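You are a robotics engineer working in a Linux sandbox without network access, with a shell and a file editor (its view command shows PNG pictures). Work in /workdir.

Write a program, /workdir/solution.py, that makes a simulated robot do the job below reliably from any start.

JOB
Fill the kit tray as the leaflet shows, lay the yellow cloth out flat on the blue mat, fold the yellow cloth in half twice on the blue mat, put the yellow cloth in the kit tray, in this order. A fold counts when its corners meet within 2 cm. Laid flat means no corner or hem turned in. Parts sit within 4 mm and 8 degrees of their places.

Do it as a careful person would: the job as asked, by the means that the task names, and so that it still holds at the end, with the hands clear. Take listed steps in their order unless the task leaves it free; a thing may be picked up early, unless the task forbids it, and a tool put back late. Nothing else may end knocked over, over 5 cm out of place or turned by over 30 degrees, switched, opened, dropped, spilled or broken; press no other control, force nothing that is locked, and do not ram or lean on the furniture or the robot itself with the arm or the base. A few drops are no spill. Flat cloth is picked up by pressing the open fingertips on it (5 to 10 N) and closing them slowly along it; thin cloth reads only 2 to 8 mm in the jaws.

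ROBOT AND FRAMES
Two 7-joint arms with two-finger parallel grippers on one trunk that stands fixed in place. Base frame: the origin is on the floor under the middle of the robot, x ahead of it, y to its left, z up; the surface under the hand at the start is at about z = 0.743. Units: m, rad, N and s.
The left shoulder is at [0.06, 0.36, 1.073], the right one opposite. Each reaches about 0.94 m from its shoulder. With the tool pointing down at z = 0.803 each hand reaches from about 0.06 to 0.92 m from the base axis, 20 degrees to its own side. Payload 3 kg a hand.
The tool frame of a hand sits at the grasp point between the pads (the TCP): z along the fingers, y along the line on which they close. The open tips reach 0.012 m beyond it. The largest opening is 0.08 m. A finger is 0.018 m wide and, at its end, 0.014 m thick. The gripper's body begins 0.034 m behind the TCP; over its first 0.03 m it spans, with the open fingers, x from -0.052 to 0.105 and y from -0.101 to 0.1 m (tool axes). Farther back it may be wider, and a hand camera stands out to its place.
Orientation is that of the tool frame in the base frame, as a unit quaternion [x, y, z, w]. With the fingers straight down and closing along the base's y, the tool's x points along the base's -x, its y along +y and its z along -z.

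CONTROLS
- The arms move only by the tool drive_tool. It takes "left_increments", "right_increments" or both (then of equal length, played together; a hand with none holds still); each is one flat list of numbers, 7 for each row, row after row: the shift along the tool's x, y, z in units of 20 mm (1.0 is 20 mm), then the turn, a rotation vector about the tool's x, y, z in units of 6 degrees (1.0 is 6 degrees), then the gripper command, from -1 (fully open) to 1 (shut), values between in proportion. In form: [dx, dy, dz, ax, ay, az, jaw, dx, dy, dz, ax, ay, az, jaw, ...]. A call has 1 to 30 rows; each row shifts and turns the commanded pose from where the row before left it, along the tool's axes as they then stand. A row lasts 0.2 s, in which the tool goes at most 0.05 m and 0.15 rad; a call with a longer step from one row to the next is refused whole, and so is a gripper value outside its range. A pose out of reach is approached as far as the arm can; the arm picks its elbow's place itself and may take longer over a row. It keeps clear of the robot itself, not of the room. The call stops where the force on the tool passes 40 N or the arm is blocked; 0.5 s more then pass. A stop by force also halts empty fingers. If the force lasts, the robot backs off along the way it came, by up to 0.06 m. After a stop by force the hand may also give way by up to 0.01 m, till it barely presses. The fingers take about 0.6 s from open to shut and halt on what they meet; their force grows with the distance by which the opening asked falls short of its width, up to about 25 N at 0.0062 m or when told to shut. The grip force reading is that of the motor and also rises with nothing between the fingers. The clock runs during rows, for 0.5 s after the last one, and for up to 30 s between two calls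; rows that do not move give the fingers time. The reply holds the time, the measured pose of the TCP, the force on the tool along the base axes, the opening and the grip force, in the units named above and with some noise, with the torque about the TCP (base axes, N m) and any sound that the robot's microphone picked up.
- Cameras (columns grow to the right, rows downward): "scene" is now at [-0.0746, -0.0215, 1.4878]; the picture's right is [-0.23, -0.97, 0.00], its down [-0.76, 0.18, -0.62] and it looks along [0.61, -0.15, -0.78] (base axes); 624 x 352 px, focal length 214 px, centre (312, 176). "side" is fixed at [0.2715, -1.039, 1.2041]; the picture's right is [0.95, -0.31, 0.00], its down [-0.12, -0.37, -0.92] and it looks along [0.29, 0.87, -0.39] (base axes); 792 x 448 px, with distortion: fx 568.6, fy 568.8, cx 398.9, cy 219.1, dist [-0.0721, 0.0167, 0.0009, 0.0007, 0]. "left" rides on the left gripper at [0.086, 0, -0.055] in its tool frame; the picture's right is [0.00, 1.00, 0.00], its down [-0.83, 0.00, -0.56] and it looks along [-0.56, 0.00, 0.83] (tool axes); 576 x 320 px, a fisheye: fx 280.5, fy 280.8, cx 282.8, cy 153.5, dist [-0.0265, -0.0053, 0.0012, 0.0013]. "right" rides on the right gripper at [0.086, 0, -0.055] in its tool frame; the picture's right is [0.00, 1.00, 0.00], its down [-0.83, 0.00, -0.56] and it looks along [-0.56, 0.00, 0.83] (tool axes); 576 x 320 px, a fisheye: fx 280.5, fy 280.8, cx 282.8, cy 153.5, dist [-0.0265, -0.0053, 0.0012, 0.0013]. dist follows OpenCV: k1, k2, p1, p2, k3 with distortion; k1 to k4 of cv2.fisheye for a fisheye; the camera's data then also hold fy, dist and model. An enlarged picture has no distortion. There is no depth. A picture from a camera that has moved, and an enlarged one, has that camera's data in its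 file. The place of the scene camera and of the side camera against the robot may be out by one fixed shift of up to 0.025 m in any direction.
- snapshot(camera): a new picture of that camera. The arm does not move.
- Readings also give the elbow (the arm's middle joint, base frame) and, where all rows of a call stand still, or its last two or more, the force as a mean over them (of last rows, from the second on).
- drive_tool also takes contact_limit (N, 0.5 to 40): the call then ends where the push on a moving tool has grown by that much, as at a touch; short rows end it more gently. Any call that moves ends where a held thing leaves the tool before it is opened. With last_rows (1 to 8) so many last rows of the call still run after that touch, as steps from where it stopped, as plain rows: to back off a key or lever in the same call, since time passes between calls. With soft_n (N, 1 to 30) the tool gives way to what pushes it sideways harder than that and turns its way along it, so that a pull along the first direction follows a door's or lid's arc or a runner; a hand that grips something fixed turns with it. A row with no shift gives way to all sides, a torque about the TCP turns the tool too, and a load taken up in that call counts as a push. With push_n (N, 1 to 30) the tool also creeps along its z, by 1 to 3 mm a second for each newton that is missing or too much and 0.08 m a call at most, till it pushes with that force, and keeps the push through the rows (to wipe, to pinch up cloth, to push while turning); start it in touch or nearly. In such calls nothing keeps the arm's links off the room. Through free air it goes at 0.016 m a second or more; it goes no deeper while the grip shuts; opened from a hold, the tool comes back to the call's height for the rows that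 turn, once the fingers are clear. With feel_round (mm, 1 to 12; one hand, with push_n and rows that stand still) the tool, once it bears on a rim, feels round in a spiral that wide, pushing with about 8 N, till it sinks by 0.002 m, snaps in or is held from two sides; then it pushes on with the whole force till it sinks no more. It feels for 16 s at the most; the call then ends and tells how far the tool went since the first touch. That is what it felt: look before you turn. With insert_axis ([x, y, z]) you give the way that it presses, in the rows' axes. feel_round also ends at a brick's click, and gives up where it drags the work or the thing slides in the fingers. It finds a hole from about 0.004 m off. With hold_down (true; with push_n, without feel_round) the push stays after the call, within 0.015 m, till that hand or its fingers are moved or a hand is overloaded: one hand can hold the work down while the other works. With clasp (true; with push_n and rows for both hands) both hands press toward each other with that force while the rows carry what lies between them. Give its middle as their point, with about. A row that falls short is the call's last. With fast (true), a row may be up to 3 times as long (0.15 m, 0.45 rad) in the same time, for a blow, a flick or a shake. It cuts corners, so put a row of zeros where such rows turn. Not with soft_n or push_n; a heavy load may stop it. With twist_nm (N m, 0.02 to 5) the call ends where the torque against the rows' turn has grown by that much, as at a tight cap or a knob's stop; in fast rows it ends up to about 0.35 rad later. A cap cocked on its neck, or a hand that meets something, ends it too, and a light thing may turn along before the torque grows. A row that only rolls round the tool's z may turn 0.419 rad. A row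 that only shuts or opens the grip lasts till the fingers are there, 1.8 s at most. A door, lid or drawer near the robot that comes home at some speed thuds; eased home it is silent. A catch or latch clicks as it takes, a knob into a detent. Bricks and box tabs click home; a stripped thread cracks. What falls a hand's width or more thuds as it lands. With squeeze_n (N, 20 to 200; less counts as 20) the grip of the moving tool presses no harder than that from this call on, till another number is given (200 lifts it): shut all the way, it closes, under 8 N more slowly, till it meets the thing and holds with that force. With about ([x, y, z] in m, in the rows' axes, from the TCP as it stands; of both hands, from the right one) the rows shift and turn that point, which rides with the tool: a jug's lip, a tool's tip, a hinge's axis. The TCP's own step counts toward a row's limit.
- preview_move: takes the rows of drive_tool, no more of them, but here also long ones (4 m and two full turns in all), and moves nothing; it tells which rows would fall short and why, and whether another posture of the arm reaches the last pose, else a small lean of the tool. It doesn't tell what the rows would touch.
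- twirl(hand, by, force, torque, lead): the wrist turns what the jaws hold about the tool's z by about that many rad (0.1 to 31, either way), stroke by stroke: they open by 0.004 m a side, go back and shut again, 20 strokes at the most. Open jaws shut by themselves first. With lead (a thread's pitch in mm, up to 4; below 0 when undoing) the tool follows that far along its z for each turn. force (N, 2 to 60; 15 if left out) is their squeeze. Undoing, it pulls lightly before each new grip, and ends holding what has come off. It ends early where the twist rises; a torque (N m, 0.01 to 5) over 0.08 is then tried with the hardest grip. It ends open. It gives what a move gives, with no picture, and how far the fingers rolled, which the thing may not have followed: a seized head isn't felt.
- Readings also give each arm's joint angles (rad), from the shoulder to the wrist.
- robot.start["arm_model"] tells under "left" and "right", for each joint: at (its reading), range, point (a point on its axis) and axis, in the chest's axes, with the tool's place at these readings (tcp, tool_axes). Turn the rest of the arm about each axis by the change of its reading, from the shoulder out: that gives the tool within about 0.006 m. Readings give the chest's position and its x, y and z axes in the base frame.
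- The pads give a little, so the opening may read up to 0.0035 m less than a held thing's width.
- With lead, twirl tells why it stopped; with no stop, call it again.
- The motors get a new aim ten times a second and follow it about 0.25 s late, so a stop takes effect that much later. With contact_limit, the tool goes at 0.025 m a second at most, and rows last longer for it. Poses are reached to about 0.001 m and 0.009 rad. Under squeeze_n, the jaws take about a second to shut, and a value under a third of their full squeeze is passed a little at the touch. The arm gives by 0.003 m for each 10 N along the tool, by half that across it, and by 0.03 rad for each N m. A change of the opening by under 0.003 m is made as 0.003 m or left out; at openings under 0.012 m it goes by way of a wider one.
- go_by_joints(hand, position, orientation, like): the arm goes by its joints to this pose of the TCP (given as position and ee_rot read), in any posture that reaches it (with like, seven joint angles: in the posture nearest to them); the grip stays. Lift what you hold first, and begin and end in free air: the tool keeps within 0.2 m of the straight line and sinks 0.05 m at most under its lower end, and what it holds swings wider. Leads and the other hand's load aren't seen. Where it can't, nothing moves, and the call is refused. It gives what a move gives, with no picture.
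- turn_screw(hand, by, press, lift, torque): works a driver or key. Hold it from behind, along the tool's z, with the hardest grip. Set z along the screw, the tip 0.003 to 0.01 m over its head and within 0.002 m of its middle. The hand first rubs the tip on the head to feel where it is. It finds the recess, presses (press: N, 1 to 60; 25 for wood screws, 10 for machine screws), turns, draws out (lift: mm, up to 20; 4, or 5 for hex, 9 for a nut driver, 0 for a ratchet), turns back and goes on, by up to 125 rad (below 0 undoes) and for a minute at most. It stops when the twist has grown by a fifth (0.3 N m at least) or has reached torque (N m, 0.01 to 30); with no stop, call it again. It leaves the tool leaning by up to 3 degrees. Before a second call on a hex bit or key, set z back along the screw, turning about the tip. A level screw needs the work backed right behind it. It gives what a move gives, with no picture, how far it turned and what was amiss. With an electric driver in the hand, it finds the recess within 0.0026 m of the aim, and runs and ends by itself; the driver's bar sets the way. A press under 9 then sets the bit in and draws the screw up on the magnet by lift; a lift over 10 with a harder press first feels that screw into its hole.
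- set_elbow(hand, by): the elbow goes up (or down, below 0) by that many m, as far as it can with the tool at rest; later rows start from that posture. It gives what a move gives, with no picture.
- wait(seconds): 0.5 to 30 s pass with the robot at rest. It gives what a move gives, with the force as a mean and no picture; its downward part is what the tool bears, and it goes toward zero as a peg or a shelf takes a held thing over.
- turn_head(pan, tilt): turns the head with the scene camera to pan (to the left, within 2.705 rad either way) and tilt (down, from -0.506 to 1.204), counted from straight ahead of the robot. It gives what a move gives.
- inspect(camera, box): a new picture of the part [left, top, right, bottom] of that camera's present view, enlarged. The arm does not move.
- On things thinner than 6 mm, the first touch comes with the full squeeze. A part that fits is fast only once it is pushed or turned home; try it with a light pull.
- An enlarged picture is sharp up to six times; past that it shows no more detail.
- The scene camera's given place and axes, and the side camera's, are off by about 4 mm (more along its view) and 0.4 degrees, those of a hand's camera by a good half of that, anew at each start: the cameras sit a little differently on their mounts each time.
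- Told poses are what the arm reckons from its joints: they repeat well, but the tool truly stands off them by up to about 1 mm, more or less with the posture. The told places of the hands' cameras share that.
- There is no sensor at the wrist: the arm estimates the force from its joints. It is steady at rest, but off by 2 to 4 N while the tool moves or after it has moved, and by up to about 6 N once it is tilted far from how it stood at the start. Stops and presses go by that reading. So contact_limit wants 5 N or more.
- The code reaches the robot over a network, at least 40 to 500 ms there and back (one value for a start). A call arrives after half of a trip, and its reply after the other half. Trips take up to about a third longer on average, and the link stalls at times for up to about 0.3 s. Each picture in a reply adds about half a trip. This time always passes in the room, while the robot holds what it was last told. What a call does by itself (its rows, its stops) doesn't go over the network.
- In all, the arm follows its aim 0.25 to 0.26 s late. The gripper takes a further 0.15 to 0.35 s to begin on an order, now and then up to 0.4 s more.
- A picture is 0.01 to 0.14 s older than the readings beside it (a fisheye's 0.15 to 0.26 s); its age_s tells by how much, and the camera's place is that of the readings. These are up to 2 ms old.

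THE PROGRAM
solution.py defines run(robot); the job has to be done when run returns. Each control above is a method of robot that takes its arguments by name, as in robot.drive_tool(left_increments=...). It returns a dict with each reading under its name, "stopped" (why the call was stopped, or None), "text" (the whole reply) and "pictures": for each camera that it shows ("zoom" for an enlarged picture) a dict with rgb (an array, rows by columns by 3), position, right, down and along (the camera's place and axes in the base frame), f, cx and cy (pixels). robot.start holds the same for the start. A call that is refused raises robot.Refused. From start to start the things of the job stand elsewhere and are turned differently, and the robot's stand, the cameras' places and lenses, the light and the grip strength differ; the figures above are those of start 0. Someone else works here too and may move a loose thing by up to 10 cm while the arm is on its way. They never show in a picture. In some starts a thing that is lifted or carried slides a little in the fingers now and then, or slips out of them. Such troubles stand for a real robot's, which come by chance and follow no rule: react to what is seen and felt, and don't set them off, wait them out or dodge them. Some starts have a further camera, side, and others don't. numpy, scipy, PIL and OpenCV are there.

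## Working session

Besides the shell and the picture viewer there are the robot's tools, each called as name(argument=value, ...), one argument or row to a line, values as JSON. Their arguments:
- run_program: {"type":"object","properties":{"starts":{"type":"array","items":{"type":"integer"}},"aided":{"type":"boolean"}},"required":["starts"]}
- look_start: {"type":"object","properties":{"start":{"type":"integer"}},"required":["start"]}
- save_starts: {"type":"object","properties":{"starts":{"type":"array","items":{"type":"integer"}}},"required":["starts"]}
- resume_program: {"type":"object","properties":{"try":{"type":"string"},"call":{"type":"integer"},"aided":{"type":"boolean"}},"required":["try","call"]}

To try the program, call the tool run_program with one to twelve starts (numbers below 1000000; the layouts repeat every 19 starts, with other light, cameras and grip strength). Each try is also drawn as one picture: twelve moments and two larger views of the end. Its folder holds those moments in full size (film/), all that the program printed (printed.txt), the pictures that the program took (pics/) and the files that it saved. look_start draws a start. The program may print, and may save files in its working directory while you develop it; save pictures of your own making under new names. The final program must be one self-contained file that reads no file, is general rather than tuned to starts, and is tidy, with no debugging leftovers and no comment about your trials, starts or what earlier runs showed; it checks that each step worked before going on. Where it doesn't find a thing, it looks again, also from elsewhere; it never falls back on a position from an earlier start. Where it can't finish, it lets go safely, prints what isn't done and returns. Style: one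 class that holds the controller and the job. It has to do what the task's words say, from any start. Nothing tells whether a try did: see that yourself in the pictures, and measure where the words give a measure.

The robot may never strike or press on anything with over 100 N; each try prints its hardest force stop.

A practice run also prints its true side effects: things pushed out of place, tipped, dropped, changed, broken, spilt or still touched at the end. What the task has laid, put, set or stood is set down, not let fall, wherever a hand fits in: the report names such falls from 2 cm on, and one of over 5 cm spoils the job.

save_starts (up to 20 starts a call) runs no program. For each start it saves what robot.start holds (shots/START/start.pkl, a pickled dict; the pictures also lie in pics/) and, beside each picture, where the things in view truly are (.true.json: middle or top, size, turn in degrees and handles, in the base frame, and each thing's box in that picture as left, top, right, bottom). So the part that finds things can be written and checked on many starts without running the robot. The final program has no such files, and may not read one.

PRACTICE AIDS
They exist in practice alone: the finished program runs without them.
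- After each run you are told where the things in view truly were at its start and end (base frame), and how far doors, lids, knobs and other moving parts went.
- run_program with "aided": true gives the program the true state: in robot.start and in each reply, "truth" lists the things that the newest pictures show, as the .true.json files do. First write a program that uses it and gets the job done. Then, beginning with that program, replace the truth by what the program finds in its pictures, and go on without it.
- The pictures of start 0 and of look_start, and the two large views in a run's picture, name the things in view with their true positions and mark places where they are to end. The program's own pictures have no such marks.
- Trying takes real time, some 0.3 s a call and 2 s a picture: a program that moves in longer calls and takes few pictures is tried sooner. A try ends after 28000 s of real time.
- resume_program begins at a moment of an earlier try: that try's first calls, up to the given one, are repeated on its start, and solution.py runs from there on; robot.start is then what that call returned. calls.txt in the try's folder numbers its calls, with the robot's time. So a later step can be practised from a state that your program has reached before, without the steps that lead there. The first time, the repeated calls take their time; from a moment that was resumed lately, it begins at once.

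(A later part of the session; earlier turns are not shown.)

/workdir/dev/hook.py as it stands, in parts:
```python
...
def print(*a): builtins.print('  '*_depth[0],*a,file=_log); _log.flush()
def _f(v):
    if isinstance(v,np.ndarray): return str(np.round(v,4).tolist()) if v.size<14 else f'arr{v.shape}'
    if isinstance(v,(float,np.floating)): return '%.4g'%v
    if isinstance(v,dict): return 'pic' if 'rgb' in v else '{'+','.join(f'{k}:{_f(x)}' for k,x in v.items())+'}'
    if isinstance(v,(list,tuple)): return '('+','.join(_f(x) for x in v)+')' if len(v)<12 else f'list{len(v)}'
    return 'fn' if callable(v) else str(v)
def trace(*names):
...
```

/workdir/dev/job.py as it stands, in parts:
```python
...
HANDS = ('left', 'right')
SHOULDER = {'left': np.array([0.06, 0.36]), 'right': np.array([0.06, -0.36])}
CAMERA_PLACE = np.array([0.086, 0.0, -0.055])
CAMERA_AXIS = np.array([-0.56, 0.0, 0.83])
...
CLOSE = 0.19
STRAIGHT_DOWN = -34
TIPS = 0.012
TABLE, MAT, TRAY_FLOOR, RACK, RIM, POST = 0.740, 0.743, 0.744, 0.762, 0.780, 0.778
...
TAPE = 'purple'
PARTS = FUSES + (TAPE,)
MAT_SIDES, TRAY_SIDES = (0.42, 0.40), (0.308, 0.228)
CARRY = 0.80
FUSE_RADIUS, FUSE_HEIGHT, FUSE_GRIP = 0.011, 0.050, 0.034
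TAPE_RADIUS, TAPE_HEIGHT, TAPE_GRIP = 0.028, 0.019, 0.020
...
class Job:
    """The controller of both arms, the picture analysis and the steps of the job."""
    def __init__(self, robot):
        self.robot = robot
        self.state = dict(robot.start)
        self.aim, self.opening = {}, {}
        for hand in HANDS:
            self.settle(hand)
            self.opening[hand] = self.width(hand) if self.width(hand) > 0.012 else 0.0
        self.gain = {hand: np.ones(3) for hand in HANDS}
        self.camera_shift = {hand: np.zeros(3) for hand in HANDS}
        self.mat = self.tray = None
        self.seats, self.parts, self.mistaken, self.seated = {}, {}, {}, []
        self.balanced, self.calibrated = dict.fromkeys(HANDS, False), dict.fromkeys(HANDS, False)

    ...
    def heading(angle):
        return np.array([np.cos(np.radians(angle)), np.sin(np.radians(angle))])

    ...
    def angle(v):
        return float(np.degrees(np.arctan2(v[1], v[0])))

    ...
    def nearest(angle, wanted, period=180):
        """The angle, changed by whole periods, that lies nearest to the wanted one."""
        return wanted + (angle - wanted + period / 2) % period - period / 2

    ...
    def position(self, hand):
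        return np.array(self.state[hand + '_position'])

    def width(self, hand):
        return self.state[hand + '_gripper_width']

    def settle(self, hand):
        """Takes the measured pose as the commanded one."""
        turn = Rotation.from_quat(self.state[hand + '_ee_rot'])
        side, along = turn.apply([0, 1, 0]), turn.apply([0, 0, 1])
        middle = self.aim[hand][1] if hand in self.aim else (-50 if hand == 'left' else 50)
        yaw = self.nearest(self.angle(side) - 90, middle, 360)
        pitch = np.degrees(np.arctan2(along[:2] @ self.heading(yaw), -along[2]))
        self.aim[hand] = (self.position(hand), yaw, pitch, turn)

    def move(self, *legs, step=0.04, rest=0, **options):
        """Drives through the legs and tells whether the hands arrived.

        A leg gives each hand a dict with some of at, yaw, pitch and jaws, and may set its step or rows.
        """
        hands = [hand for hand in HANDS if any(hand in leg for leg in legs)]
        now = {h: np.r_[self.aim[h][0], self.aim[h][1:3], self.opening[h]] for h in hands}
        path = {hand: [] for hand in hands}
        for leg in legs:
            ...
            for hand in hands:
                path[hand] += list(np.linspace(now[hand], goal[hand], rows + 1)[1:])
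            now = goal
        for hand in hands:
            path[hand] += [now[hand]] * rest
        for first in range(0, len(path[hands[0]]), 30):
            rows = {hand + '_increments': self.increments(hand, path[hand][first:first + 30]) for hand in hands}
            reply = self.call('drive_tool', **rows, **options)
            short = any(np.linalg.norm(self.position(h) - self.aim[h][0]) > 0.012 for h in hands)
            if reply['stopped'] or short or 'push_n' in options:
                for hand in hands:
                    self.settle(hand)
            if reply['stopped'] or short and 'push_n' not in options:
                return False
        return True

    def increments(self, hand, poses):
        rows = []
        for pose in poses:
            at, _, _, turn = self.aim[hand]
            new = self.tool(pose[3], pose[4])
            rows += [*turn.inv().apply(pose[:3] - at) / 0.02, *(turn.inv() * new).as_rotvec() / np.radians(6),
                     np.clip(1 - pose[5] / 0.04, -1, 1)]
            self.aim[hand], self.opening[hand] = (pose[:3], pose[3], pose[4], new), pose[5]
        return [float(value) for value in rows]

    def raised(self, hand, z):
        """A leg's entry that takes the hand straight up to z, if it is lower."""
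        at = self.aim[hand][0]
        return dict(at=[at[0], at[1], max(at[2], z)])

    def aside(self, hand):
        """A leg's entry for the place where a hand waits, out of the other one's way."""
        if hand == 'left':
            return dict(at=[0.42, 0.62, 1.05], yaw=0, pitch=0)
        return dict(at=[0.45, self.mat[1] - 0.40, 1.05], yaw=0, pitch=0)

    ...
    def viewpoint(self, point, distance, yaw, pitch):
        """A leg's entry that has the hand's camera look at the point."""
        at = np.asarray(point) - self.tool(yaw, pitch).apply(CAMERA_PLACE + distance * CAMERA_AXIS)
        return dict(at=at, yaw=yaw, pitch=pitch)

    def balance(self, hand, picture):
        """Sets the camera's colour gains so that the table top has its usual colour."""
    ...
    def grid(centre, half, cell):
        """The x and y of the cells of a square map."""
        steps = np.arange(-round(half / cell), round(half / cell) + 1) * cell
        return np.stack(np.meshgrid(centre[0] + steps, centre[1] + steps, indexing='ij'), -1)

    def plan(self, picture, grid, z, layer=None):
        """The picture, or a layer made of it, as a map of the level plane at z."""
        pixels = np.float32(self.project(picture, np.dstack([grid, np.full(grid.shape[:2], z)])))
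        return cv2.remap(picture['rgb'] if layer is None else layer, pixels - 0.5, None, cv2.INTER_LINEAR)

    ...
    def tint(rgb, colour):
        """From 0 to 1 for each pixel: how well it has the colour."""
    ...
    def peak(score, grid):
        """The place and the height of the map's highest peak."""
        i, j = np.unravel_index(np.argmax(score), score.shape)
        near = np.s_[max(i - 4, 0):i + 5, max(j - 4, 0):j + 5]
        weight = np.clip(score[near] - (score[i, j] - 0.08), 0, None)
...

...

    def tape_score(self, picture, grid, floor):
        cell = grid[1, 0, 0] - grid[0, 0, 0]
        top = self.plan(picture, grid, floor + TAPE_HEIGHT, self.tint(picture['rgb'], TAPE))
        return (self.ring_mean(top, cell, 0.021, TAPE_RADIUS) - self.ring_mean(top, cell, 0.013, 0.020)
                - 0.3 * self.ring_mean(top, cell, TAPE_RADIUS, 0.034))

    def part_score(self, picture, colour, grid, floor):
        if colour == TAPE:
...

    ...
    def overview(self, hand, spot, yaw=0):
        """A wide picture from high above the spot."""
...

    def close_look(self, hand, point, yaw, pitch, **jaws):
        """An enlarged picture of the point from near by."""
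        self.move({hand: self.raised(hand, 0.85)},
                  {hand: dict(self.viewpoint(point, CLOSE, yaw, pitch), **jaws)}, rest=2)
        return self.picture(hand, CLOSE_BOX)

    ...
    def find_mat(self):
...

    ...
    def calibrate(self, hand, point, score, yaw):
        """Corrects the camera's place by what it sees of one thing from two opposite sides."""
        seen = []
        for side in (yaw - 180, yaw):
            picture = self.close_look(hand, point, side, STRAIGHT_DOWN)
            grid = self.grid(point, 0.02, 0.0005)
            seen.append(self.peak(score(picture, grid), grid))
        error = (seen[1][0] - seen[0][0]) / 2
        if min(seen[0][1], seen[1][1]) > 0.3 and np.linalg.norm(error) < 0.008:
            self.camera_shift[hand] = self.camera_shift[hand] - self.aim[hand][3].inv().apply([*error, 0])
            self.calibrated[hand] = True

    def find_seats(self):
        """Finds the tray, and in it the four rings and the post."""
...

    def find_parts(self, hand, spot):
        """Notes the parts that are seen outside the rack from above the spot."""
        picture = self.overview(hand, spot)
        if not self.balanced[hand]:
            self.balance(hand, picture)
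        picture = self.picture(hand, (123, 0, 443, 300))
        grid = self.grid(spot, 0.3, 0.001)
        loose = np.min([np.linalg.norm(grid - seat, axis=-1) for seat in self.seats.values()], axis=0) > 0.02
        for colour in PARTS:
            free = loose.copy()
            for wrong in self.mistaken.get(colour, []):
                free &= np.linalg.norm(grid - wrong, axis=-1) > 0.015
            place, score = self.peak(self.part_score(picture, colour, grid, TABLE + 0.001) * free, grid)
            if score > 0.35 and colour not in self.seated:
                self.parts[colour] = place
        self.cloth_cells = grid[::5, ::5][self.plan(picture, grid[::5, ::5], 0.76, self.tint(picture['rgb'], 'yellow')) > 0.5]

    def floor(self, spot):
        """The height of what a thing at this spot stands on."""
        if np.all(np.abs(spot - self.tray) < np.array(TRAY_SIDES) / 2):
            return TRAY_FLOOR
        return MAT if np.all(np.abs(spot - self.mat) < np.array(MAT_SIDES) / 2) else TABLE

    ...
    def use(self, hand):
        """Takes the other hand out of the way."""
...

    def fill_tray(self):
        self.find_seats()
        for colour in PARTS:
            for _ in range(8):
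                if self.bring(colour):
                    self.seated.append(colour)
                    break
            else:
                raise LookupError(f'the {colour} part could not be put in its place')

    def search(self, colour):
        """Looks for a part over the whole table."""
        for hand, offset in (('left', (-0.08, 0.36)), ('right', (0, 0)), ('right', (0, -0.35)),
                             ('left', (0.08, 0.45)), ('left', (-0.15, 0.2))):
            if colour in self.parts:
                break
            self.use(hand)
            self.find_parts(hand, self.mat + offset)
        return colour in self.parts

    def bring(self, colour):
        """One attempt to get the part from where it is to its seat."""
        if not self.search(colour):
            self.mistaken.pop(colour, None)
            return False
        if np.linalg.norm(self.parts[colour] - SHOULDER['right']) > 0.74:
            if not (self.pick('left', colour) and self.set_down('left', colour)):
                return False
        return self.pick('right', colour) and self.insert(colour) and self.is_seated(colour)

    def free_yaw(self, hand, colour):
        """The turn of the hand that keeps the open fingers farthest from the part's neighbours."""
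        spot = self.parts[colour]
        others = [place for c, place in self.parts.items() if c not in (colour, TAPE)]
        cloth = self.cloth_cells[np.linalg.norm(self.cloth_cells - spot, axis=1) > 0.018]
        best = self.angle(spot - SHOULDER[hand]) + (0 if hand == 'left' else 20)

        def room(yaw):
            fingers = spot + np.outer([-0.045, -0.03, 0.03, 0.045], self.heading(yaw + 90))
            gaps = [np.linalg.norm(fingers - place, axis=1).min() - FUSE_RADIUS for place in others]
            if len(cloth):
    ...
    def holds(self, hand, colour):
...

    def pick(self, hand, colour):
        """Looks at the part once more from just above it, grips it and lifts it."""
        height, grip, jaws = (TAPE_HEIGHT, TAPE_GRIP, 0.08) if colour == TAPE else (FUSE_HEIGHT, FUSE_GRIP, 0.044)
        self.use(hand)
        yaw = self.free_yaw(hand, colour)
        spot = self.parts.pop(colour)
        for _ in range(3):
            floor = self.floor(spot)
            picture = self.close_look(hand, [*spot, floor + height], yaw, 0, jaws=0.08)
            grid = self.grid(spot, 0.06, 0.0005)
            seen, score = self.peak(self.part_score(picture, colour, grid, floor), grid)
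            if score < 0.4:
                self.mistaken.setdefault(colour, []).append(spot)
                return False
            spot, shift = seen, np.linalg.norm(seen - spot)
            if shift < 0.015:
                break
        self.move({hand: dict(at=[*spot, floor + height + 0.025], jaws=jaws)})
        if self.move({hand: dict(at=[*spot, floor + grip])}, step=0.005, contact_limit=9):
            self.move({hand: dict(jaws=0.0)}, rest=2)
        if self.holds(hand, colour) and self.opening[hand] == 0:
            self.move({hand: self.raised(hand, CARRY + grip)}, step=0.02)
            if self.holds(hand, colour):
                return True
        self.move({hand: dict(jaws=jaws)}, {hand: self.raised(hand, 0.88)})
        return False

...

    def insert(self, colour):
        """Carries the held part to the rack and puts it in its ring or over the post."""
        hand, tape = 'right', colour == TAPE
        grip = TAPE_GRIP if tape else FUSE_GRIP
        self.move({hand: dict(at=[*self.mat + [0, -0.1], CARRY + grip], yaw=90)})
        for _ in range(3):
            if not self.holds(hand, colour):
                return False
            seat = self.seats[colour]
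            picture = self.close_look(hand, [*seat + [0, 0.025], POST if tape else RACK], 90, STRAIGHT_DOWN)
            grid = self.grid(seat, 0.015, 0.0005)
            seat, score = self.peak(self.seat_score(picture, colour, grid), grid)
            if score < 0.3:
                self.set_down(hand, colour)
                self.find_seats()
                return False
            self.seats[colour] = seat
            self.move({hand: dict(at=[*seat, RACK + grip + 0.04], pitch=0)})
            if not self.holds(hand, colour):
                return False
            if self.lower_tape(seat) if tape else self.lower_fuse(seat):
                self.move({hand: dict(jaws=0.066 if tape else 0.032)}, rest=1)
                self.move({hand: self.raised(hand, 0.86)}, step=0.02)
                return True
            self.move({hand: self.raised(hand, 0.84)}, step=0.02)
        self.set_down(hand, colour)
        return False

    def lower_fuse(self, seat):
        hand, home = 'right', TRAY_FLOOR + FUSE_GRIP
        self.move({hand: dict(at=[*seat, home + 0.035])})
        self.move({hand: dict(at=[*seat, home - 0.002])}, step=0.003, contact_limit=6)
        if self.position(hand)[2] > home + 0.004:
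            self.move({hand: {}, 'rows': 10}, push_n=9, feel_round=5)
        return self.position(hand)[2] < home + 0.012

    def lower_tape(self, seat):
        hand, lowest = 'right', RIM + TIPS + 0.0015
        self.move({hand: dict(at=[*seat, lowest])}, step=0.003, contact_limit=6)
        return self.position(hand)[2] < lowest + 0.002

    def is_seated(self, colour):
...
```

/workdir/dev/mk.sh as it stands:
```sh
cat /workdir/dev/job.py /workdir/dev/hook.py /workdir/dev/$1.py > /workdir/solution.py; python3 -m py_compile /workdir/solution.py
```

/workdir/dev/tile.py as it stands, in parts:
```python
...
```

```bash
cd /workdir; sed -n 1,22p runs/021_start12/calls.txt | cut -c1-250; python3 dev/tile.py 4 400 runs/021_start0/pics/0{16,17,18,23,24,25,30,31,46,47}_zoom.png 2>/dev/null || ls runs/021_start0/pics/*.png
```

```text
1 2.6 s drive_tool
2 4.7 s drive_tool
3 4.9 s snapshot
4 8.3 s drive_tool
5 8.5 s snapshot
6 8.9 s inspect
7 13.0 s drive_tool
8 13.2 s inspect
9 16.1 s drive_tool
10 16.3 s inspect
11 20.1 s drive_tool
12 23.4 s drive_tool
13 23.6 s snapshot
14 24.0 s inspect
15 27.9 s drive_tool
16 28.1 s inspect
17 29.9 s drive_tool
18 32.4 s drive_tool
19 34.1 s drive_tool
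20 35.4 s drive_tool
21 37.1 s drive_tool
22 38.2 s drive_tool
runs/021_start0/pics/000_left.png
runs/021_start0/pics/000_right.png
runs/021_start0/pics/000_scene.png
runs/021_start0/pics/000_side.png
runs/021_start0/pics/004_right.png
runs/021_start0/pics/006_right.png
runs/021_start0/pics/007_zoom.png
runs/021_start0/pics/010_zoom.png
runs/021_start0/pics/013_zoom.png
runs/021_start0/pics/017_left.png
runs/021_start0/pics/018_zoom.png
runs/021_start0/pics/022_zoom.png
runs/021_start0/pics/031_zoom.png
runs/021_start0/pics/040_zoom.png
runs/021_start0/pics/044_zoom.png
runs/021_start0/pics/059_zoom.png
runs/021_start0/pics/068_zoom.png
runs/021_start0/pics/079_zoom.png
runs/021_start0/pics/082_zoom.png
runs/021_start0/pics/091_zoom.png
runs/021_start0/pics/099_zoom.png
runs/021_start0/pics/103_zoom.png
runs/021_start0/pics/111_zoom.png
runs/021_start0/pics/120_zoom.png
runs/021_start0/pics/124_zoom.png
runs/021_start0/pics/138_zoom.png
runs/021_start0/pics/145_zoom.png
runs/021_start0/pics/151_zoom.png
runs/021_start0/pics/158_zoom.png
```

```bash
cd /workdir; P=runs/021_start0/pics; python3 dev/tile.py 4 380 $P/018_zoom.png $P/022_zoom.png $P/031_zoom.png $P/040_zoom.png $P/059_zoom.png $P/120_zoom.png $P/145_zoom.png $P/158_zoom.png; wc -l runs/021_start0/calls.txt; sed -n 1,22p runs/021_start0/calls.txt
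```

```text
128 runs/021_start0/calls.txt
1 3.1 s drive_tool
2 5.5 s drive_tool
3 5.6 s snapshot
4 9.2 s drive_tool
5 9.3 s snapshot
6 9.5 s inspect
7 13.4 s drive_tool
8 13.5 s inspect
9 19.3 s drive_tool
10 19.4 s inspect
11 23.7 s drive_tool
12 26.9 s drive_tool
13 26.9 s snapshot
14 27.1 s inspect
15 31.1 s drive_tool
16 36.4 s drive_tool
17 36.5 s inspect
18 37.8 s drive_tool
19 40.2 s drive_tool
20 41.8 s drive_tool
21 43.1 s drive_tool
22 45.5 s drive_tool
```

View /workdir/dev/m.png

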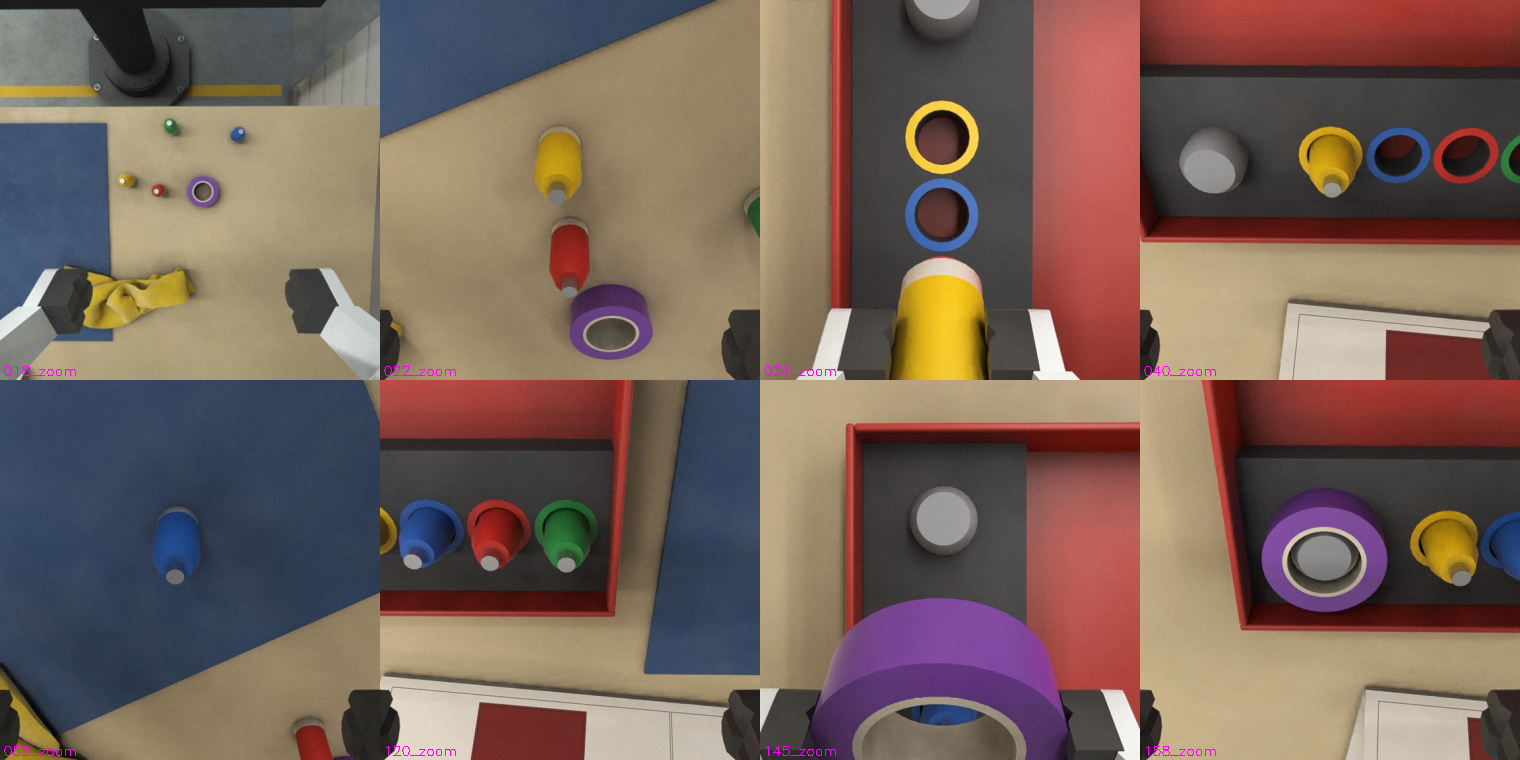

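```bash
cd /workdir; python3 - <<'EOF'
s=open('/workdir/dev/job.py').read()
s=s.replace("""            return dict(at=[0.42, 0.62, 1.05], yaw=0, pitch=0)
        return dict(at=[0.45, self.mat[1] - 0.40, 1.05], yaw=0, pitch=0)""","""            return dict(at=[0.40, 0.43, 1.15], yaw=0, pitch=0)
        return dict(at=[0.45, -0.45, 1.08], yaw=0, pitch=0)""")
open('/workdir/dev/job.py','w').write(s)
EOF
cat > dev/d1.py <<'EOF'
trace('find_mat','find_tray','find_seats','find_parts','calibrate','bring','pick','set_down','insert','is_seated','rectangle')
_c2=Job.call
def c2(self,name,**k):
    r=_c2(self,name,**k)
    if name=='drive_tool':
        for h in HANDS:
            if h+'_increments' in k:
                d=self.position(h)-self.aim[h][0]
                print('dev',self.ncall,h,len(k[h+'_increments'])//7,_f(self.aim[h][0]),np.round(d*1000,1),np.round((Rotation.from_quat(r[h+'_ee_rot'])*self.aim[h][3].inv()).as_rotvec()*1000))
                if np.linalg.norm(d)>0.012: print(r['text'])
    return r
Job.call=c2
def dev(J):
    J.use('right'); J.find_mat(); J.find_seats(); J.bring('yellow'); J.bring('blue')
EOF
sh dev/mk.sh d1
```

```text
(no output)
```

run_program(
  starts=[12],
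)

```text
start 12: the program ran to its end; ended at 126 s after 70 calls; force stops 0; side effects: none; picture: runs/022_start12/film.png
truly, at the start (base frame, m): green service fuse middle [0.69, 0.303, 0.765], turned 58.0 degrees; red service fuse middle [0.561, 0.197, 0.765], turned 121.0 degrees; blue service fuse middle [0.441, 0.405, 0.765], turned -136.0 degrees; yellow service fuse middle [0.658, 0.201, 0.765], turned 131.0 degrees; purple tape roll middle [0.482, 0.228, 0.749], turned 173.0 degrees; yellow cloth middle [0.737, 0.304, 0.759], its own corners [[0.769, 0.416, 0.741], [0.735, 0.335, 0.741], [0.662, 0.188, 0.74], [0.708, 0.302, 0.778]], 22% lying open; blue mat top [0.66, -0.07, 0.743], turned -90.0 degrees; kit tray top [0.59, -0.415, 0.744], turned -90.0 degrees; kit tray middle [0.63, -0.415, 0.76], turned -90.0 degrees; service kit leaflet middle [0.997, -0.3, 0.873], turned -98.0 degrees
truly, at the end (base frame, m): green service fuse middle [0.69, 0.303, 0.765], turned 58.0 degrees; red service fuse middle [0.561, 0.197, 0.765], turned 121.0 degrees; blue service fuse middle [0.739, -0.396, 0.769], turned -105.0 degrees; yellow service fuse middle [0.658, -0.169, 0.768], turned 165.0 degrees; purple tape roll middle [0.482, 0.228, 0.749], turned 173.0 degrees; yellow cloth middle [0.737, 0.304, 0.759], its own corners [[0.769, 0.416, 0.741], [0.735, 0.335, 0.741], [0.661, 0.189, 0.741], [0.708, 0.302, 0.778]], 22% lying open; blue mat top [0.66, -0.07, 0.743], turned -90.0 degrees; kit tray top [0.59, -0.415, 0.744], turned -90.0 degrees; kit tray middle [0.63, -0.415, 0.76], turned -90.0 degrees; service kit leaflet middle [0.997, -0.3, 0.873], turned -98.0 degrees
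```

```bash
cd /workdir; grep -v peak runs/022_start12/log.txt | cut -c1-260
```

```text
 dev 1 left 7 [0.4, 0.43, 1.15] [ 0.2  0.1 -0.3] [-2. -4.  0.]
 find_mat t=2 c=1
   dev 2 right 7 [0.5941, -0.07, 1.1188] [ 0.4 -0.4 -0.5] [-2. -2.  1.]
   rectangle pic blue 0.743 (0.42,0.4) t=4 c=3
    rectangle -> ([0.6585, -0.0695],0)
 find_seats t=4 c=3
   find_tray t=4 c=3
     dev 4 right 12 [0.6726, -0.4195, 1.1188] [0.1 0.3 0.3] [-2.  0.  1.]
     rectangle pic red 0.78 (0.308,0.228) t=8 c=5
      rectangle -> ([0.6287, -0.4131],0)
   calibrate right (0.7396,-0.4274,0.762) fn 90 t=8 c=6
     dev 7 right 15 [0.7396, -0.4679, 0.8585] [ 0.5  0.2 -0.7] [-2.  2.  2.]
     dev 9 right 26 [0.7396, -0.3869, 0.8585] [ -0.6 -51.   -0.3] [    4.     0. -2017.]
     time: 15.5
left_position: [0.4, 0.4303, 1.1501]
left_ee_rot: [0.0, 1.0, 0.0, 0.0]
left_contact_force: [-1.8, 0.7, 0.0]
left_wrist_torque: [-0.07, -0.07, 0.04]
left_gripper_width: 0.0802
left_gripper_force: 0.1
left_joint angles: [-0.061, -0.681, -0.113, 2.494, -0.073, 1.326, -0.131]
left_elbow: [-0.0759, 0.361, 1.3699]
right_position: [0.739, -0.4379, 0.8582]
right_ee_rot: [0.211, 0.933, 0.066, -0.284]
right_contact_force: [1.4, 0.1, -0.9]
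right_wrist_torque: [-0.22, 0.18, -0.17]
right_gripper_width: 0.0802
right_gripper_force: 0.1
right_joint angles: [-0.157, 1.285, -0.04, 0.513, 0.201, 1.913, 0.278]
right_elbow: [0.382, -0.414, 1.0829]
right hand out of reach, approached as far as the arm can: row 10 (row 10: the arm is stretched; short by 0.002 m and 0.105 rad)
right joints allow a turn about the tool's z of: [1.745, -4.014]
chest position: [0.0001, -0.0001, 1.0731]
chest axes: [[1.0, 0.0001, 0.0], [-0.0001, 1.0, 0.0], [0.0, 0.0, 1.0]]
head pan, tilt: [-0.271, 0.726]
     SHORT {right:{at:[0.7396, -0.3869, 0.8585],yaw:90,pitch:-34}} [0.4, 0.4303, 1.1501] [0.739, -0.4379, 0.8582]
 bring yellow t=16 c=10
   dev 11 right 8 [0.45, -0.45, 1.08] [ 0.  -0.7 -1.2] [-6. -2.  4.]
   find_parts left [0.5785, 0.2905] t=19 c=11
     dev 12 left 9 [0.5926, 0.2905, 1.1188] [-0.2 -0.2 -0.5] [ 4. -2. -1.]
   pick left yellow t=21 c=14
     dev 15 left 10 [0.6373, 0.2007, 0.8927] [-0.5 -0.  -0.2] [-4.  4. -2.]
     dev 17 left 2 [0.6555, 0.2019, 0.815] [ 0.1  1.  -0.1] [-4.  2. -2.]
     ~ 18 {'contact_limit': 9}  l[0.6552, 0.202, 0.7741] F[1.8, 1.2, 0.6] w0.0441
     dev 18 left 9 [0.6555, 0.2019, 0.774] [-0.3  0.1  0.1] [-4.  2. -2.]
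     dev 19 left 3 [0.6555, 0.2019, 0.774] [-0.4  0.1  0. ] [-4.  2. -2.]
     dev 20 left 3 [0.6555, 0.2019, 0.834] [-0.1  0.4 -0.9] [-4.  2. -2.]
    pick -> True
   set_down left yellow t=33 c=20
     dev 21 left 5 [0.5585, 0.0305, 0.834] [-0.7  0.8 -0.2] [-2. -0.  0.]
     dev 22 left 1 [0.5585, 0.0305, 0.797] [-0.8  0.2 -0.5] [-4. -0. -2.]
     ~ 23 {'contact_limit': 6} stopped in row 8 (left hand): the force on the tool changed by as much as w l[0.5583, 0.0311, 0.7767] F[1.7, 1.6, 0.4] w0.0209
     dev 23 left 8 [0.5585, 0.0305, 0.774] [-0.2  0.6  2.7] [-4.  2. -2.]
     dev 24 left 2 [0.5583, 0.0311, 0.7767] [-0.1 -0.1 -0.1] [ 6. -4. -0.]
     dev 25 left 3 [0.5583, 0.0311, 0.88] [-0.9 -0.9  0. ] [ 4. -4. -0.]
    set_down -> True
   pick right yellow t=41 c=25
     dev 26 left 11 [0.4, 0.43, 1.15] [-1.4 -2.1  1. ] [-2. -2.  0.]
     dev 27 right 16 [0.5477, 0.0132, 0.8957] [-1.5 -0.6 -2.2] [-3. -4.  4.]
     dev 29 right 3 [0.5607, 0.0306, 0.818] [-1.4 -1.5 -2.3] [-4. -0.  4.]
     ~ 30 {'contact_limit': 9}  r[0.5595, 0.0291, 0.7745] F[0.6, 0.2, 0.7] w0.0441
     dev 30 right 9 [0.5607, 0.0306, 0.777] [-1.2 -1.5 -2.5] [-3. -2.  4.]
     dev 31 right 3 [0.5607, 0.0306, 0.777] [-1.1 -1.6 -2.4] [-3. -2.  1.]
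     dev 32 right 3 [0.5607, 0.0306, 0.834] [-1.6 -1.4 -2.8] [-2. -1.  1.]
    pick -> True
   insert yellow t=55 c=32
     dev 33 right 6 [0.6585, -0.1695, 0.834] [-0.5 -0.1 -1.2] [-1. -1.  0.]
     ~ 34 {} stopped in row 3 (right hand): the held thing left the tool; the commanded  r[0.6832, -0.2294, 0.8517] F[-0.3, 0.3, -0.1] w0.0
     dev 34 right 9 [0.7396, -0.3619, 0.8585] [-56.4 132.5  -6.8] [415.  -0.   0.]
     time: 58.9
left_position: [0.3985, 0.428, 1.1515]
left_ee_rot: [0.0, 1.0, 0.002, 0.0]
left_contact_force: [-0.8, 1.9, 0.4]
left_wrist_torque: [-0.19, -0.09, 0.04]
left_gripper_width: 0.0437
left_gripper_force: 0.2
left_joint angles: [0.131, -0.71, -0.258, 2.492, -0.175, 1.346, -0.026]
left_elbow: [-0.082, 0.4001, 1.365]
right_position: [0.6832, -0.2294, 0.8517]
right_ee_rot: [-0.704, 0.704, -0.063, -0.063]
right_contact_force: [-0.3, 0.3, -0.1]
right_wrist_torque: [-0.18, -0.09, -0.06]
right_gripper_width: 0.0
right_gripper_force: 29.3
right_joint angles: [-0.028, 0.6, 0.293, 1.822, -0.464, 0.834, -1.019]
right_elbow: [0.3039, -0.3429, 1.289]
right joints allow a turn about the tool's z of: [3.84, -2.793]
chest position: [-0.0002, -0.0001, 1.073]
chest axes: [[1.0, 0.0001, 0.0001], [-0.0001, 1.0, 0.0002], [-0.0001, -0.0002, 1.0]]
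head pan, tilt: [-0.271, 0.726]
stopped in row 3 (right hand): the held thing left the tool; the commanded pose is now the measured one
     set_down right yellow t=59 c=35
       dev 36 right 8 [0.5585, 0.0305, 0.834] [ 0.6 -0.8 -0.7] [-3. -3.  0.]
       dev 37 right 2 [0.5585, 0.0305, 0.834] [ 0.7 -0.9 -0.6] [-3. -3.  0.]
       dev 38 right 2 [0.5585, 0.0305, 0.88] [ 0.4 -0.3 -0.3] [-3. -3.  0.]
      set_down -> False
     find_seats t=66 c=38
       find_tray t=66 c=38
         dev 39 right 16 [0.6428, -0.4131, 1.1188] [-0.2 -0.5 -0.1] [1. 2. 4.]
         rectangle pic red 0.78 (0.308,0.228) t=70 c=40
          rectangle -> ([0.629, -0.4119],0)
    insert -> False
  bring -> False
 bring blue t=70 c=41
   pick left blue t=70 c=41
     dev 42 right 6 [0.45, -0.45, 1.08] [-0.1 -0.6  0. ] [4. 0. 0.]
     dev 43 left 10 [0.4207, 0.4091, 0.8927] [-1.8 -0.6  1. ] [ 4. -2.  3.]
     dev 45 left 3 [0.4401, 0.4062, 0.815] [-1.6 -1.1  0.6] [ 2.  2. -3.]
     ~ 46 {'contact_limit': 9}  l[0.4389, 0.4056, 0.7744] F[0.0, -0.1, 1.0] w0.0437
     dev 46 left 9 [0.4401, 0.4062, 0.774] [-1.2 -0.6  0.4] [ 2.  2. -3.]
     dev 47 left 3 [0.4401, 0.4062, 0.774] [-1.3 -0.6  0.4] [ 2.  2. -3.]
     dev 48 left 3 [0.4401, 0.4062, 0.834] [-1.9 -0.6  0.4] [ 2.  2. -3.]
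    pick -> True
   set_down left blue t=83 c=48
     dev 49 left 10 [0.5585, 0.0305, 0.834] [-1.1 -0.4 -1. ] [ 4.  4. -3.]
     dev 50 left 1 [0.5585, 0.0305, 0.797] [-0.6 -0.9 -0.3] [ 0.  0. -3.]
     ~ 51 {'contact_limit': 6} stopped in row 8 (left hand): the force on the tool changed by as much as w l[0.5577, 0.0303, 0.7773] F[1.1, 0.5, 2.2] w0.0205
     dev 51 left 8 [0.5585, 0.0305, 0.774] [-0.8 -0.2  3.3] [ 2.  2. -3.]
     dev 52 left 2 [0.5577, 0.0303, 0.7773] [-0.1  0.  -0.1] [ 2. -0. -0.]
     dev 53 left 3 [0.5577, 0.0303, 0.88] [-0.2  0.2 -0.9] [ 2. -2. -0.]
    set_down -> True
   pick right blue t=91 c=53
     dev 54 left 11 [0.4, 0.43, 1.15] [-3.1 -1.2  0.3] [-4. -4.  2.]
     dev 55 right 16 [0.5477, 0.0132, 0.8957] [-0.8  0.2 -0.1] [3. 6. 1.]
     dev 57 right 3 [0.5584, 0.0298, 0.818] [-0.9  0.4  0.6] [ 3.  2. -0.]
     ~ 58 {'contact_limit': 9}  r[0.5577, 0.0304, 0.7771] F[0.0, 0.2, 0.4] w0.0437
     dev 58 right 9 [0.5584, 0.0298, 0.777] [-0.7  0.6  0.1] [ 5.  3. -0.]
     dev 59 right 3 [0.5584, 0.0298, 0.777] [-0.7  0.6  0.3] [ 3.  2. -0.]
     dev 60 right 3 [0.5584, 0.0298, 0.834] [-0.9  0.4 -0. ] [ 5.  3. -0.]
    pick -> True
   insert blue t=106 c=60
     dev 61 right 6 [0.6585, -0.1695, 0.834] [-1.4  1.7 -0.1] [3. 3. 6.]
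     dev 62 right 8 [0.7395, -0.3265, 0.8585] [-1.2  0.2 -2.2] [5. 0. 1.]
     dev 64 right 5 [0.7395, -0.3965, 0.836] [-1.   0.6 -2. ] [7. 4. 1.]
     dev 65 right 1 [0.7395, -0.3965, 0.813] [-0.5  0.4 -1.6] [3. 6. 3.]
     ~ 66 {'contact_limit': 6} stopped in row 13 (right hand): the force on the tool changed by as much as r[0.7391, -0.3961, 0.7783] F[0.1, -0.3, 1.1] w0.0201
     dev 66 right 13 [0.7395, -0.3965, 0.776] [-0.4  0.4  2.3] [6. 6. 3.]
     dev 67 right 2 [0.7391, -0.3961, 0.7783] [-0.1  0.   0. ] [-4. -1. -0.]
     dev 68 right 5 [0.7391, -0.3961, 0.86] [-1.2  0.6 -0.4] [-4. -1. -0.]
    insert -> True
   is_seated blue t=122 c=68
     dev 69 right 15 [0.7191, -0.3965, 0.8967] [-0.8  0.3 -0.1] [ 2. -2.  0.]
    is_seated -> True
  bring -> True
 end t 125.5 calls 70 real 88
```

```bash
cd /workdir; python3 - <<'EOF'
s=open('/workdir/dev/job.py').read()
a=s.index("    def settle(self, hand):"); b=s.index("    def move(self")
s=s[:a]+'''    def settle(self, hand, turned):
        """Takes the measured place as the commanded one, and the measured turn too if it has left the aim."""
        turn = Rotation.from_quat(self.state[hand + '_ee_rot'])
        if not turned and (turn * self.aim[hand][3].inv()).magnitude() < 0.025:
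            self.aim[hand] = (self.position(hand), *self.aim[hand][1:])
            return
        side, along = turn.apply([0, 1, 0]), turn.apply([0, 0, 1])
        yaw = self.nearest(self.angle(side) - 90, -65 if hand == 'left' else 50, 360)
        pitch = np.degrees(np.arctan2(along[:2] @ self.heading(yaw), -along[2]))
        self.aim[hand] = (self.position(hand), yaw, pitch, turn)

'''+s[b:]
s=s.replace("            self.settle(hand)\n            self.opening","            self.settle(hand, True)\n            self.opening")
a=s.index("            short = any("); b=s.index("    def increments")
s=s[:a]+'''            stopped = reply['stopped'] or ''
            off = {hand: np.linalg.norm(self.position(hand) - self.aim[hand][0]) for hand in hands}
            for hand in hands:
                if stopped or off[hand] > 0.0012:
                    self.settle(hand, 'now the measured one' in stopped)
            if stopped or max(off.values()) > 0.012 and 'push_n' not in options:
                return False
        return True

    def reach(self, hand, **wish):
        """Moves one hand through free air and takes out what it is then still off."""
        self.move({hand: wish})
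        for _ in range(2):
            off = np.linalg.norm(self.position(hand) - wish['at'])
            if off > 0.0007 and not self.state['stopped']:
                self.settle(hand, False)
                self.move({hand: wish})
        return np.linalg.norm(self.position(hand) - wish['at']) < 0.003

'''+s[b:]
s=s.replace('''        self.move({hand: self.raised(hand, 0.85)},
                  {hand: dict(self.viewpoint(point, CLOSE, yaw, pitch), **jaws)}, rest=2)
        return''','''        view = dict(self.viewpoint(point, CLOSE, yaw, pitch), **jaws)
        legs = [{hand: self.raised(hand, 0.85)}]
        if abs(yaw - self.aim[hand][1]) > 45 and min(pitch, self.aim[hand][2]) < -10:
            legs += [{hand: dict(pitch=0)}, {hand: dict(view, pitch=0)}]
        self.move(*legs, {hand: view}, rest=2)
        return''')
s=s.replace("        if min(seen[0][1], seen[1][1]) > 0.3 and np.linalg.norm(error) < 0.008:","        if min(seen[0][1], seen[1][1]) > 0.3 and np.linalg.norm(error) < 0.008 and abs(self.aim[hand][1] - yaw) < 5:")
s=s.replace("""        self.move({hand: dict(at=[*spot, floor + height + 0.025], jaws=jaws)})
        if self.move(""","""        over = self.reach(hand, at=[*spot, floor + height + 0.025], jaws=jaws)
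        if over and self.move(""")
s=s.replace("""        self.move({hand: dict(at=[*seat, home + 0.035])})
""","""        self.reach(hand, at=[*seat, home + 0.035])
""")
s=s.replace("""RIM + TIPS + 0.0015
""","""RIM + TIPS + 0.0015
        self.reach(hand, at=[*seat, lowest + 0.02])
""")
s=s.replace("""            seat = self.seats[colour]
            picture = self.close_look(hand, [*seat + [0, 0.025], POST if tape else RACK], 90, STRAIGHT_DOWN)
""","""            seat = self.seats[colour]
            picture = self.close_look(hand, [*seat + [0, 0.02], POST if tape else RACK], 90, STRAIGHT_DOWN)
            if not self.holds(hand, colour):
                return False
""")
# lying fuses
s=s.replace('''    def tape_score(self''','''    def lying_fuse(self, picture, colour, grid, floor):
        """The middle, the score and the tip's direction of the best fit of a fuse that lies on its side."""
        cell = grid[1, 0, 0] - grid[0, 0, 0]
        vivid = self.tint(picture['rgb'], colour) * np.clip(np.ptp(picture['rgb'], axis=2) / 90, 0, 1.2)
        vivid, grey = (self.plan(picture, grid, floor + FUSE_RADIUS, layer)
                       for layer in (vivid, self.tint(picture['rgb'], 'grey')))
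        offsets = self.grid((0, 0), 0.036, cell)
        scores = []
        for direction in range(0, 360, 10):
            along, across = offsets @ self.heading(direction), np.abs(offsets @ self.heading(direction + 90))

            def mean(layer, start, end, inner, outer):
                kernel = np.float32((along > start) & (along < end) & (across >= inner) & (across < outer))
                return cv2.filter2D(layer, -1, kernel / kernel.sum())

            body = np.minimum(mean(vivid, -0.02, -0.008, 0, 0.01), mean(vivid, -0.002, 0.014, 0, 0.008))
            outside = (mean(vivid, -0.02, 0.01, 0.012, 0.018) + mean(vivid, -0.03, -0.021, 0, 0.011)
                       + mean(vivid, 0.015, 0.026, 0.008, 0.014)) / 3
            ends = (mean(grey, -0.025, -0.02, 0, 0.01) + mean(grey, 0.02, 0.025, 0, 0.004)) / 2
            scores.append(0.6 * (body - outside) + 0.8 * ends * np.minimum(2 * body, 1))
        direction = int(np.argmax([score.max() for score in scores]))
        return *self.peak(scores[direction], grid), 10 * direction

    def tape_score(self''')
open('/workdir/dev/job.py','w').write(s)
EOF
grep -n "def bring" -A14 dev/job.py
```

```text
432:    def bring(self, colour):
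433-        """One attempt to get the part from where it is to its seat."""
434-        if not self.search(colour):
435-            self.mistaken.pop(colour, None)
436-            return False
437-        if np.linalg.norm(self.parts[colour] - SHOULDER['right']) > 0.74:
438-            if not (self.pick('left', colour) and self.set_down('left', colour)):
439-                return False
440-        return self.pick('right', colour) and self.insert(colour) and self.is_seated(colour)
441-
442-    def free_yaw(self, hand, colour):
443-        """The turn of the hand that keeps the open fingers farthest from the part's neighbours."""
444-        spot = self.parts[colour]
445-        others = [place for c, place in self.parts.items() if c not in (colour, TAPE)]
446-        cloth = self.cloth_cells[np.linalg.norm(self.cloth_cells - spot, axis=1) > 0.018]
```

```bash
cd /workdir; python3 - <<'EOF'
s=open('/workdir/dev/job.py').read()
a=s.index("    def fill_tray(self):"); b=s.index("    def insert(self, colour):")
s=s[:a]+'''    def fill_tray(self):
        self.find_seats()
        for colour in PARTS:
            if not any(self.advance(colour) for _ in range(16)):
                raise LookupError(f'the {colour} part could not be put in its place')
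            self.seated.append(colour)

    def advance(self, colour):
        """Takes the part one step toward its seat, and tells whether it now sits there."""
        if not self.search(colour):
            self.mistaken.clear()
            return False
        hand = 'right' if np.linalg.norm(self.parts[colour] - SHOULDER['right']) < 0.74 else 'left'
        self.use(hand)
        spot, direction = self.locate(hand, colour)
        if spot is None:
            return False
        if direction is not None:
            if hand == 'right' and np.linalg.norm(spot - self.mat - RELAY) < 0.08 and 55 < direction < 125:
                self.stand_up(colour, spot, direction)
            else:
                self.lay_ready(hand, colour, spot, direction)
        elif self.pick(hand, colour, spot):
            if hand == 'right':
                return self.insert(colour) and self.is_seated(colour)
            self.set_down(hand, colour, TAPE_GRIP if colour == TAPE else FUSE_GRIP)
        return False

    def search(self, colour):
        """Looks for a part where it was last, then over the whole table."""
        spots = [self.mat + offset for offset in ((-0.08, 0.36), (0, 0), (0, -0.35), (0.1, 0.45), (-0.18, 0.2))]
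        if colour in self.last_seen:
            spots.insert(0, self.last_seen[colour])
        for spot in spots:
            if colour not in self.parts:
                spot = np.clip(spot, [0.35, -0.55], [0.7, self.mat[1] + 0.5])
                hand = 'left' if spot[1] > self.mat[1] + 0.15 else 'right'
                self.use(hand)
                self.find_parts(hand, spot, colour)
        return colour in self.parts

    def free_yaw(self, hand, colour):
        """The turn of the hand that keeps the open fingers farthest from the part's neighbours."""
        spot = self.parts[colour]
        others = [place for c, place in self.parts.items() if c not in (colour, TAPE)]
        cloth = self.cloth_cells[np.linalg.norm(self.cloth_cells - spot, axis=1) > 0.018]
        best = self.angle(spot - SHOULDER[hand]) + (0 if hand == 'left' else 20)

        def room(yaw):
            fingers = spot + np.outer([-0.045, -0.03, 0.03, 0.045], self.heading(yaw + 90))
            gaps = [np.linalg.norm(fingers - place, axis=1).min() - FUSE_RADIUS for place in others]
            if len(cloth):
                gaps.append(np.linalg.norm(fingers[:, None] - cloth, axis=2).min() + 0.005)
            if self.floor(spot) == TRAY_FLOOR:
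                gaps.append((np.array(TRAY_SIDES) / 2 - np.abs(fingers - self.tray)).min())
            return min(gaps + [0.035]) - 1e-5 * abs(yaw - best)

        return max(best + np.arange(-90, 90, 10), key=room)

    def locate(self, hand, colour):
        """Looks at the part from just above: its place or None, and for a fallen fuse its tip's direction."""
        yaw = self.free_yaw(hand, colour)
        spot = self.last_seen[colour] = self.parts.pop(colour)
        for _ in range(3):
            floor = self.floor(spot)
            height = TAPE_HEIGHT if colour == TAPE else FUSE_HEIGHT
            picture = self.close_look(hand, [*spot, floor + height], yaw, 0, jaws=0.08)
            grid = self.grid(spot, 0.06, 0.0005)
            seen, score = self.peak(self.part_score(picture, colour, grid, floor), grid)
            if score < 0.85 and colour != TAPE:
                picture = self.close_look(hand, [*spot, floor + 0.03], yaw, STRAIGHT_DOWN)
                middle, fit, direction = self.lying_fuse(picture, colour, self.grid(spot, 0.06, 0.001), floor)
                seen, score = self.peak(self.part_score(picture, colour, grid, floor), grid)
                if fit > max(score, 0.5):
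                    return middle, direction
            if score < 0.45:
                break
            if np.linalg.norm(seen - spot) < 0.015:
                return seen, None
            spot = seen
        self.mistaken.setdefault(colour, []).append(spot)
        return None, None

    def holds(self, hand, colour):
        """Whether the part is in the jaws; if not, the place is noted for the search."""
        diameter = 2 * (TAPE_RADIUS if colour == TAPE else FUSE_RADIUS)
        if self.opening[hand] == 0 and diameter - 0.006 < self.width(hand) < diameter + 0.004:
            return True
        self.last_seen[colour] = self.position(hand)[:2]
        self.mistaken.clear()
        return False

    def let_go(self, hand, jaws):
        self.move({hand: dict(jaws=jaws)}, rest=1)
        self.move({hand: self.raised(hand, 0.86)}, step=0.02)

    def take(self, hand, colour, at, **pose):
        """Comes down on a part, grips it and lifts it."""
        jaws = 0.08 if colour == TAPE else 0.044
        if (self.reach(hand, at=np.add(at, [0, 0, 0.042]), jaws=jaws, **pose)
                and self.move({hand: dict(at=at)}, step=0.005, contact_limit=9)):
            self.move({hand: dict(jaws=0.0)}, rest=2)
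        if self.holds(hand, colour):
            self.move({hand: self.raised(hand, at[2] + CARRY - TABLE)}, step=0.02)
        if self.holds(hand, colour):
            return True
        self.let_go(hand, jaws)
        return False

    def pick(self, hand, colour, spot):
        return self.take(hand, colour, [*spot, self.floor(spot) + (TAPE_GRIP if colour == TAPE else FUSE_GRIP)], pitch=0)

    def set_down(self, hand, colour, grip, **pose):
        """Puts the held part on the mat, where both hands can take it."""
        spots = [self.mat + RELAY + offset for offset in ((0, 0), (0, -0.07), (0.06, -0.03))]
        spot = max(spots, key=lambda s: min([0.09] + [np.linalg.norm(s - p) for p in self.parts.values()]))
        self.move({hand: dict(at=[*spot, CARRY + grip], **pose)}, step=CARRY_STEP)
        if self.holds(hand, colour):
            self.move({hand: dict(at=[*spot, MAT + grip + 0.02])})
            self.move({hand: dict(at=[*spot, MAT + grip - 0.003])}, step=0.003, contact_limit=6)
            self.parts[colour] = spot
        self.let_go(hand, 0.08 if colour == TAPE else 0.044)

    def lay_ready(self, hand, colour, middle, direction):
        """Lays a fallen fuse on the mat with its tip to the left, ready to be stood up."""
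        turn = self.nearest(90 - direction, 0, 360)
        yaw = self.nearest(direction, EASY_YAW[hand] - turn / 2)
        if self.take(hand, colour, [*middle, self.floor(middle) + 0.015], yaw=yaw, pitch=0):
            self.set_down(hand, colour, 0.015, yaw=yaw + turn)

    def stand_up(self, colour, middle, direction):
        """Grips a fallen fuse with the hand leaning over its tip, and leans the hand the other way."""
        if self.take('right', colour, [*middle + 0.009 * self.heading(direction), MAT + 0.017], yaw=direction, pitch=-42):
            self.set_down('right', colour, 0.037, pitch=35)

'''+s[b:]
a=s.index("    def find_parts(self"); b=s.index("    def floor(self")
s=s[:a]+'''    def find_parts(self, hand, spot, wanted):
        """Notes the loose parts, and the cloth, that are seen from above the spot."""
        picture = self.overview(hand, spot)
        if not self.balanced[hand]:
            self.balance(hand, picture)
        picture = self.picture(hand, (123, 0, 443, 300))
        grid = self.grid(spot, 0.3, 0.001)
        coarse = grid[::5, ::5]
        self.cloth_cells = coarse[self.plan(picture, coarse, 0.76, self.tint(picture['rgb'], 'yellow')) > 0.5]
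        for colour in PARTS[len(self.seated):]:
            free = np.ones(grid.shape[:2], bool)
            for place in [*self.seats.values(), *self.mistaken.get(colour, [])]:
                free &= np.linalg.norm(grid - place, axis=-1) > 0.02
            place, score = self.peak(self.part_score(picture, colour, grid, TABLE + 0.001) * free, grid)
            if score < 0.55 and colour == wanted != TAPE:
                middle, fit, _ = self.lying_fuse(picture, colour, grid[::2, ::2], TABLE, free[::2, ::2])
                if fit > score:
                    place, score = middle, fit
            if score > (0.35 if colour == wanted else 0.55):
                self.parts[colour] = place

'''+s[b:]
s=s.replace("def lying_fuse(self, picture, colour, grid, floor):","def lying_fuse(self, picture, colour, grid, floor, free=True):")
s=s.replace("scores.append(0.6 * (body - outside) + 0.8 * ends * np.minimum(2 * body, 1))","scores.append((0.6 * (body - outside) + 0.8 * ends * np.minimum(2 * body, 1)) * free)")
s=s.replace("CARRY = 0.80\n","CARRY, CARRY_STEP = 0.797, 0.025\nRELAY = np.array([-0.1, 0.08])\n")
s=s.replace("CAMERA_PLACE =","EASY_YAW = {'left': -65, 'right': 50}\nCAMERA_PLACE =",1).replace("-65 if hand == 'left' else 50","EASY_YAW[hand]")
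s=s.replace("self.seats, self.parts, self.mistaken, self.seated = {}, {}, {}, []","self.seats, self.parts, self.last_seen, self.mistaken, self.seated = {}, {}, {}, {}, []")
s=s.replace("""CARRY + grip], yaw=90)})
""","""CARRY + grip], yaw=90)}, step=CARRY_STEP)
""")
s=s.replace("self.set_down(hand, colour)\n","self.set_down(hand, colour, grip)\n")
s=s.replace("""                self.move({hand: dict(jaws=0.066 if tape else 0.032)}, rest=1)
                self.move({hand: self.raised(hand, 0.86)}, step=0.02)
""","""                self.let_go(hand, 0.066 if tape else 0.032)
                self.last_seen[colour] = seat
""")
open('/workdir/dev/job.py','w').write(s)
EOF
cat > dev/d1.py <<'EOF'
trace('find_seats','find_parts','calibrate','advance','locate','take','set_down','insert','is_seated','lying_fuse','stand_up','lay_ready')
def dev(J):
    J.use('right'); J.find_mat()
    if abs(J.mat[0]-0.66)<0.02 or abs(J.mat[0]-0.51)<0.02:
        sd=Job.set_down; done=set()
        def topple(self,hand,colour,grip,**pose):
            if colour in done or colour==TAPE: return sd(self,hand,colour,grip,**pose)
            done.add(colour); yaw=self.aim[hand][1]+25*len(done); spot=self.mat+[0.02,0.03]
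            self.move({hand:dict(at=[*spot,0.83],pitch=-40,yaw=yaw)},{hand:dict(at=[*spot,0.78])}); self.let_go(hand,0.06); self.last_seen[colour]=spot
        Job.set_down=topple
    J.fill_tray(); print(J.camera_shift,J.gain,J.mat,J.tray)
EOF
sh dev/mk.sh d1
```

```text
(no output)
```

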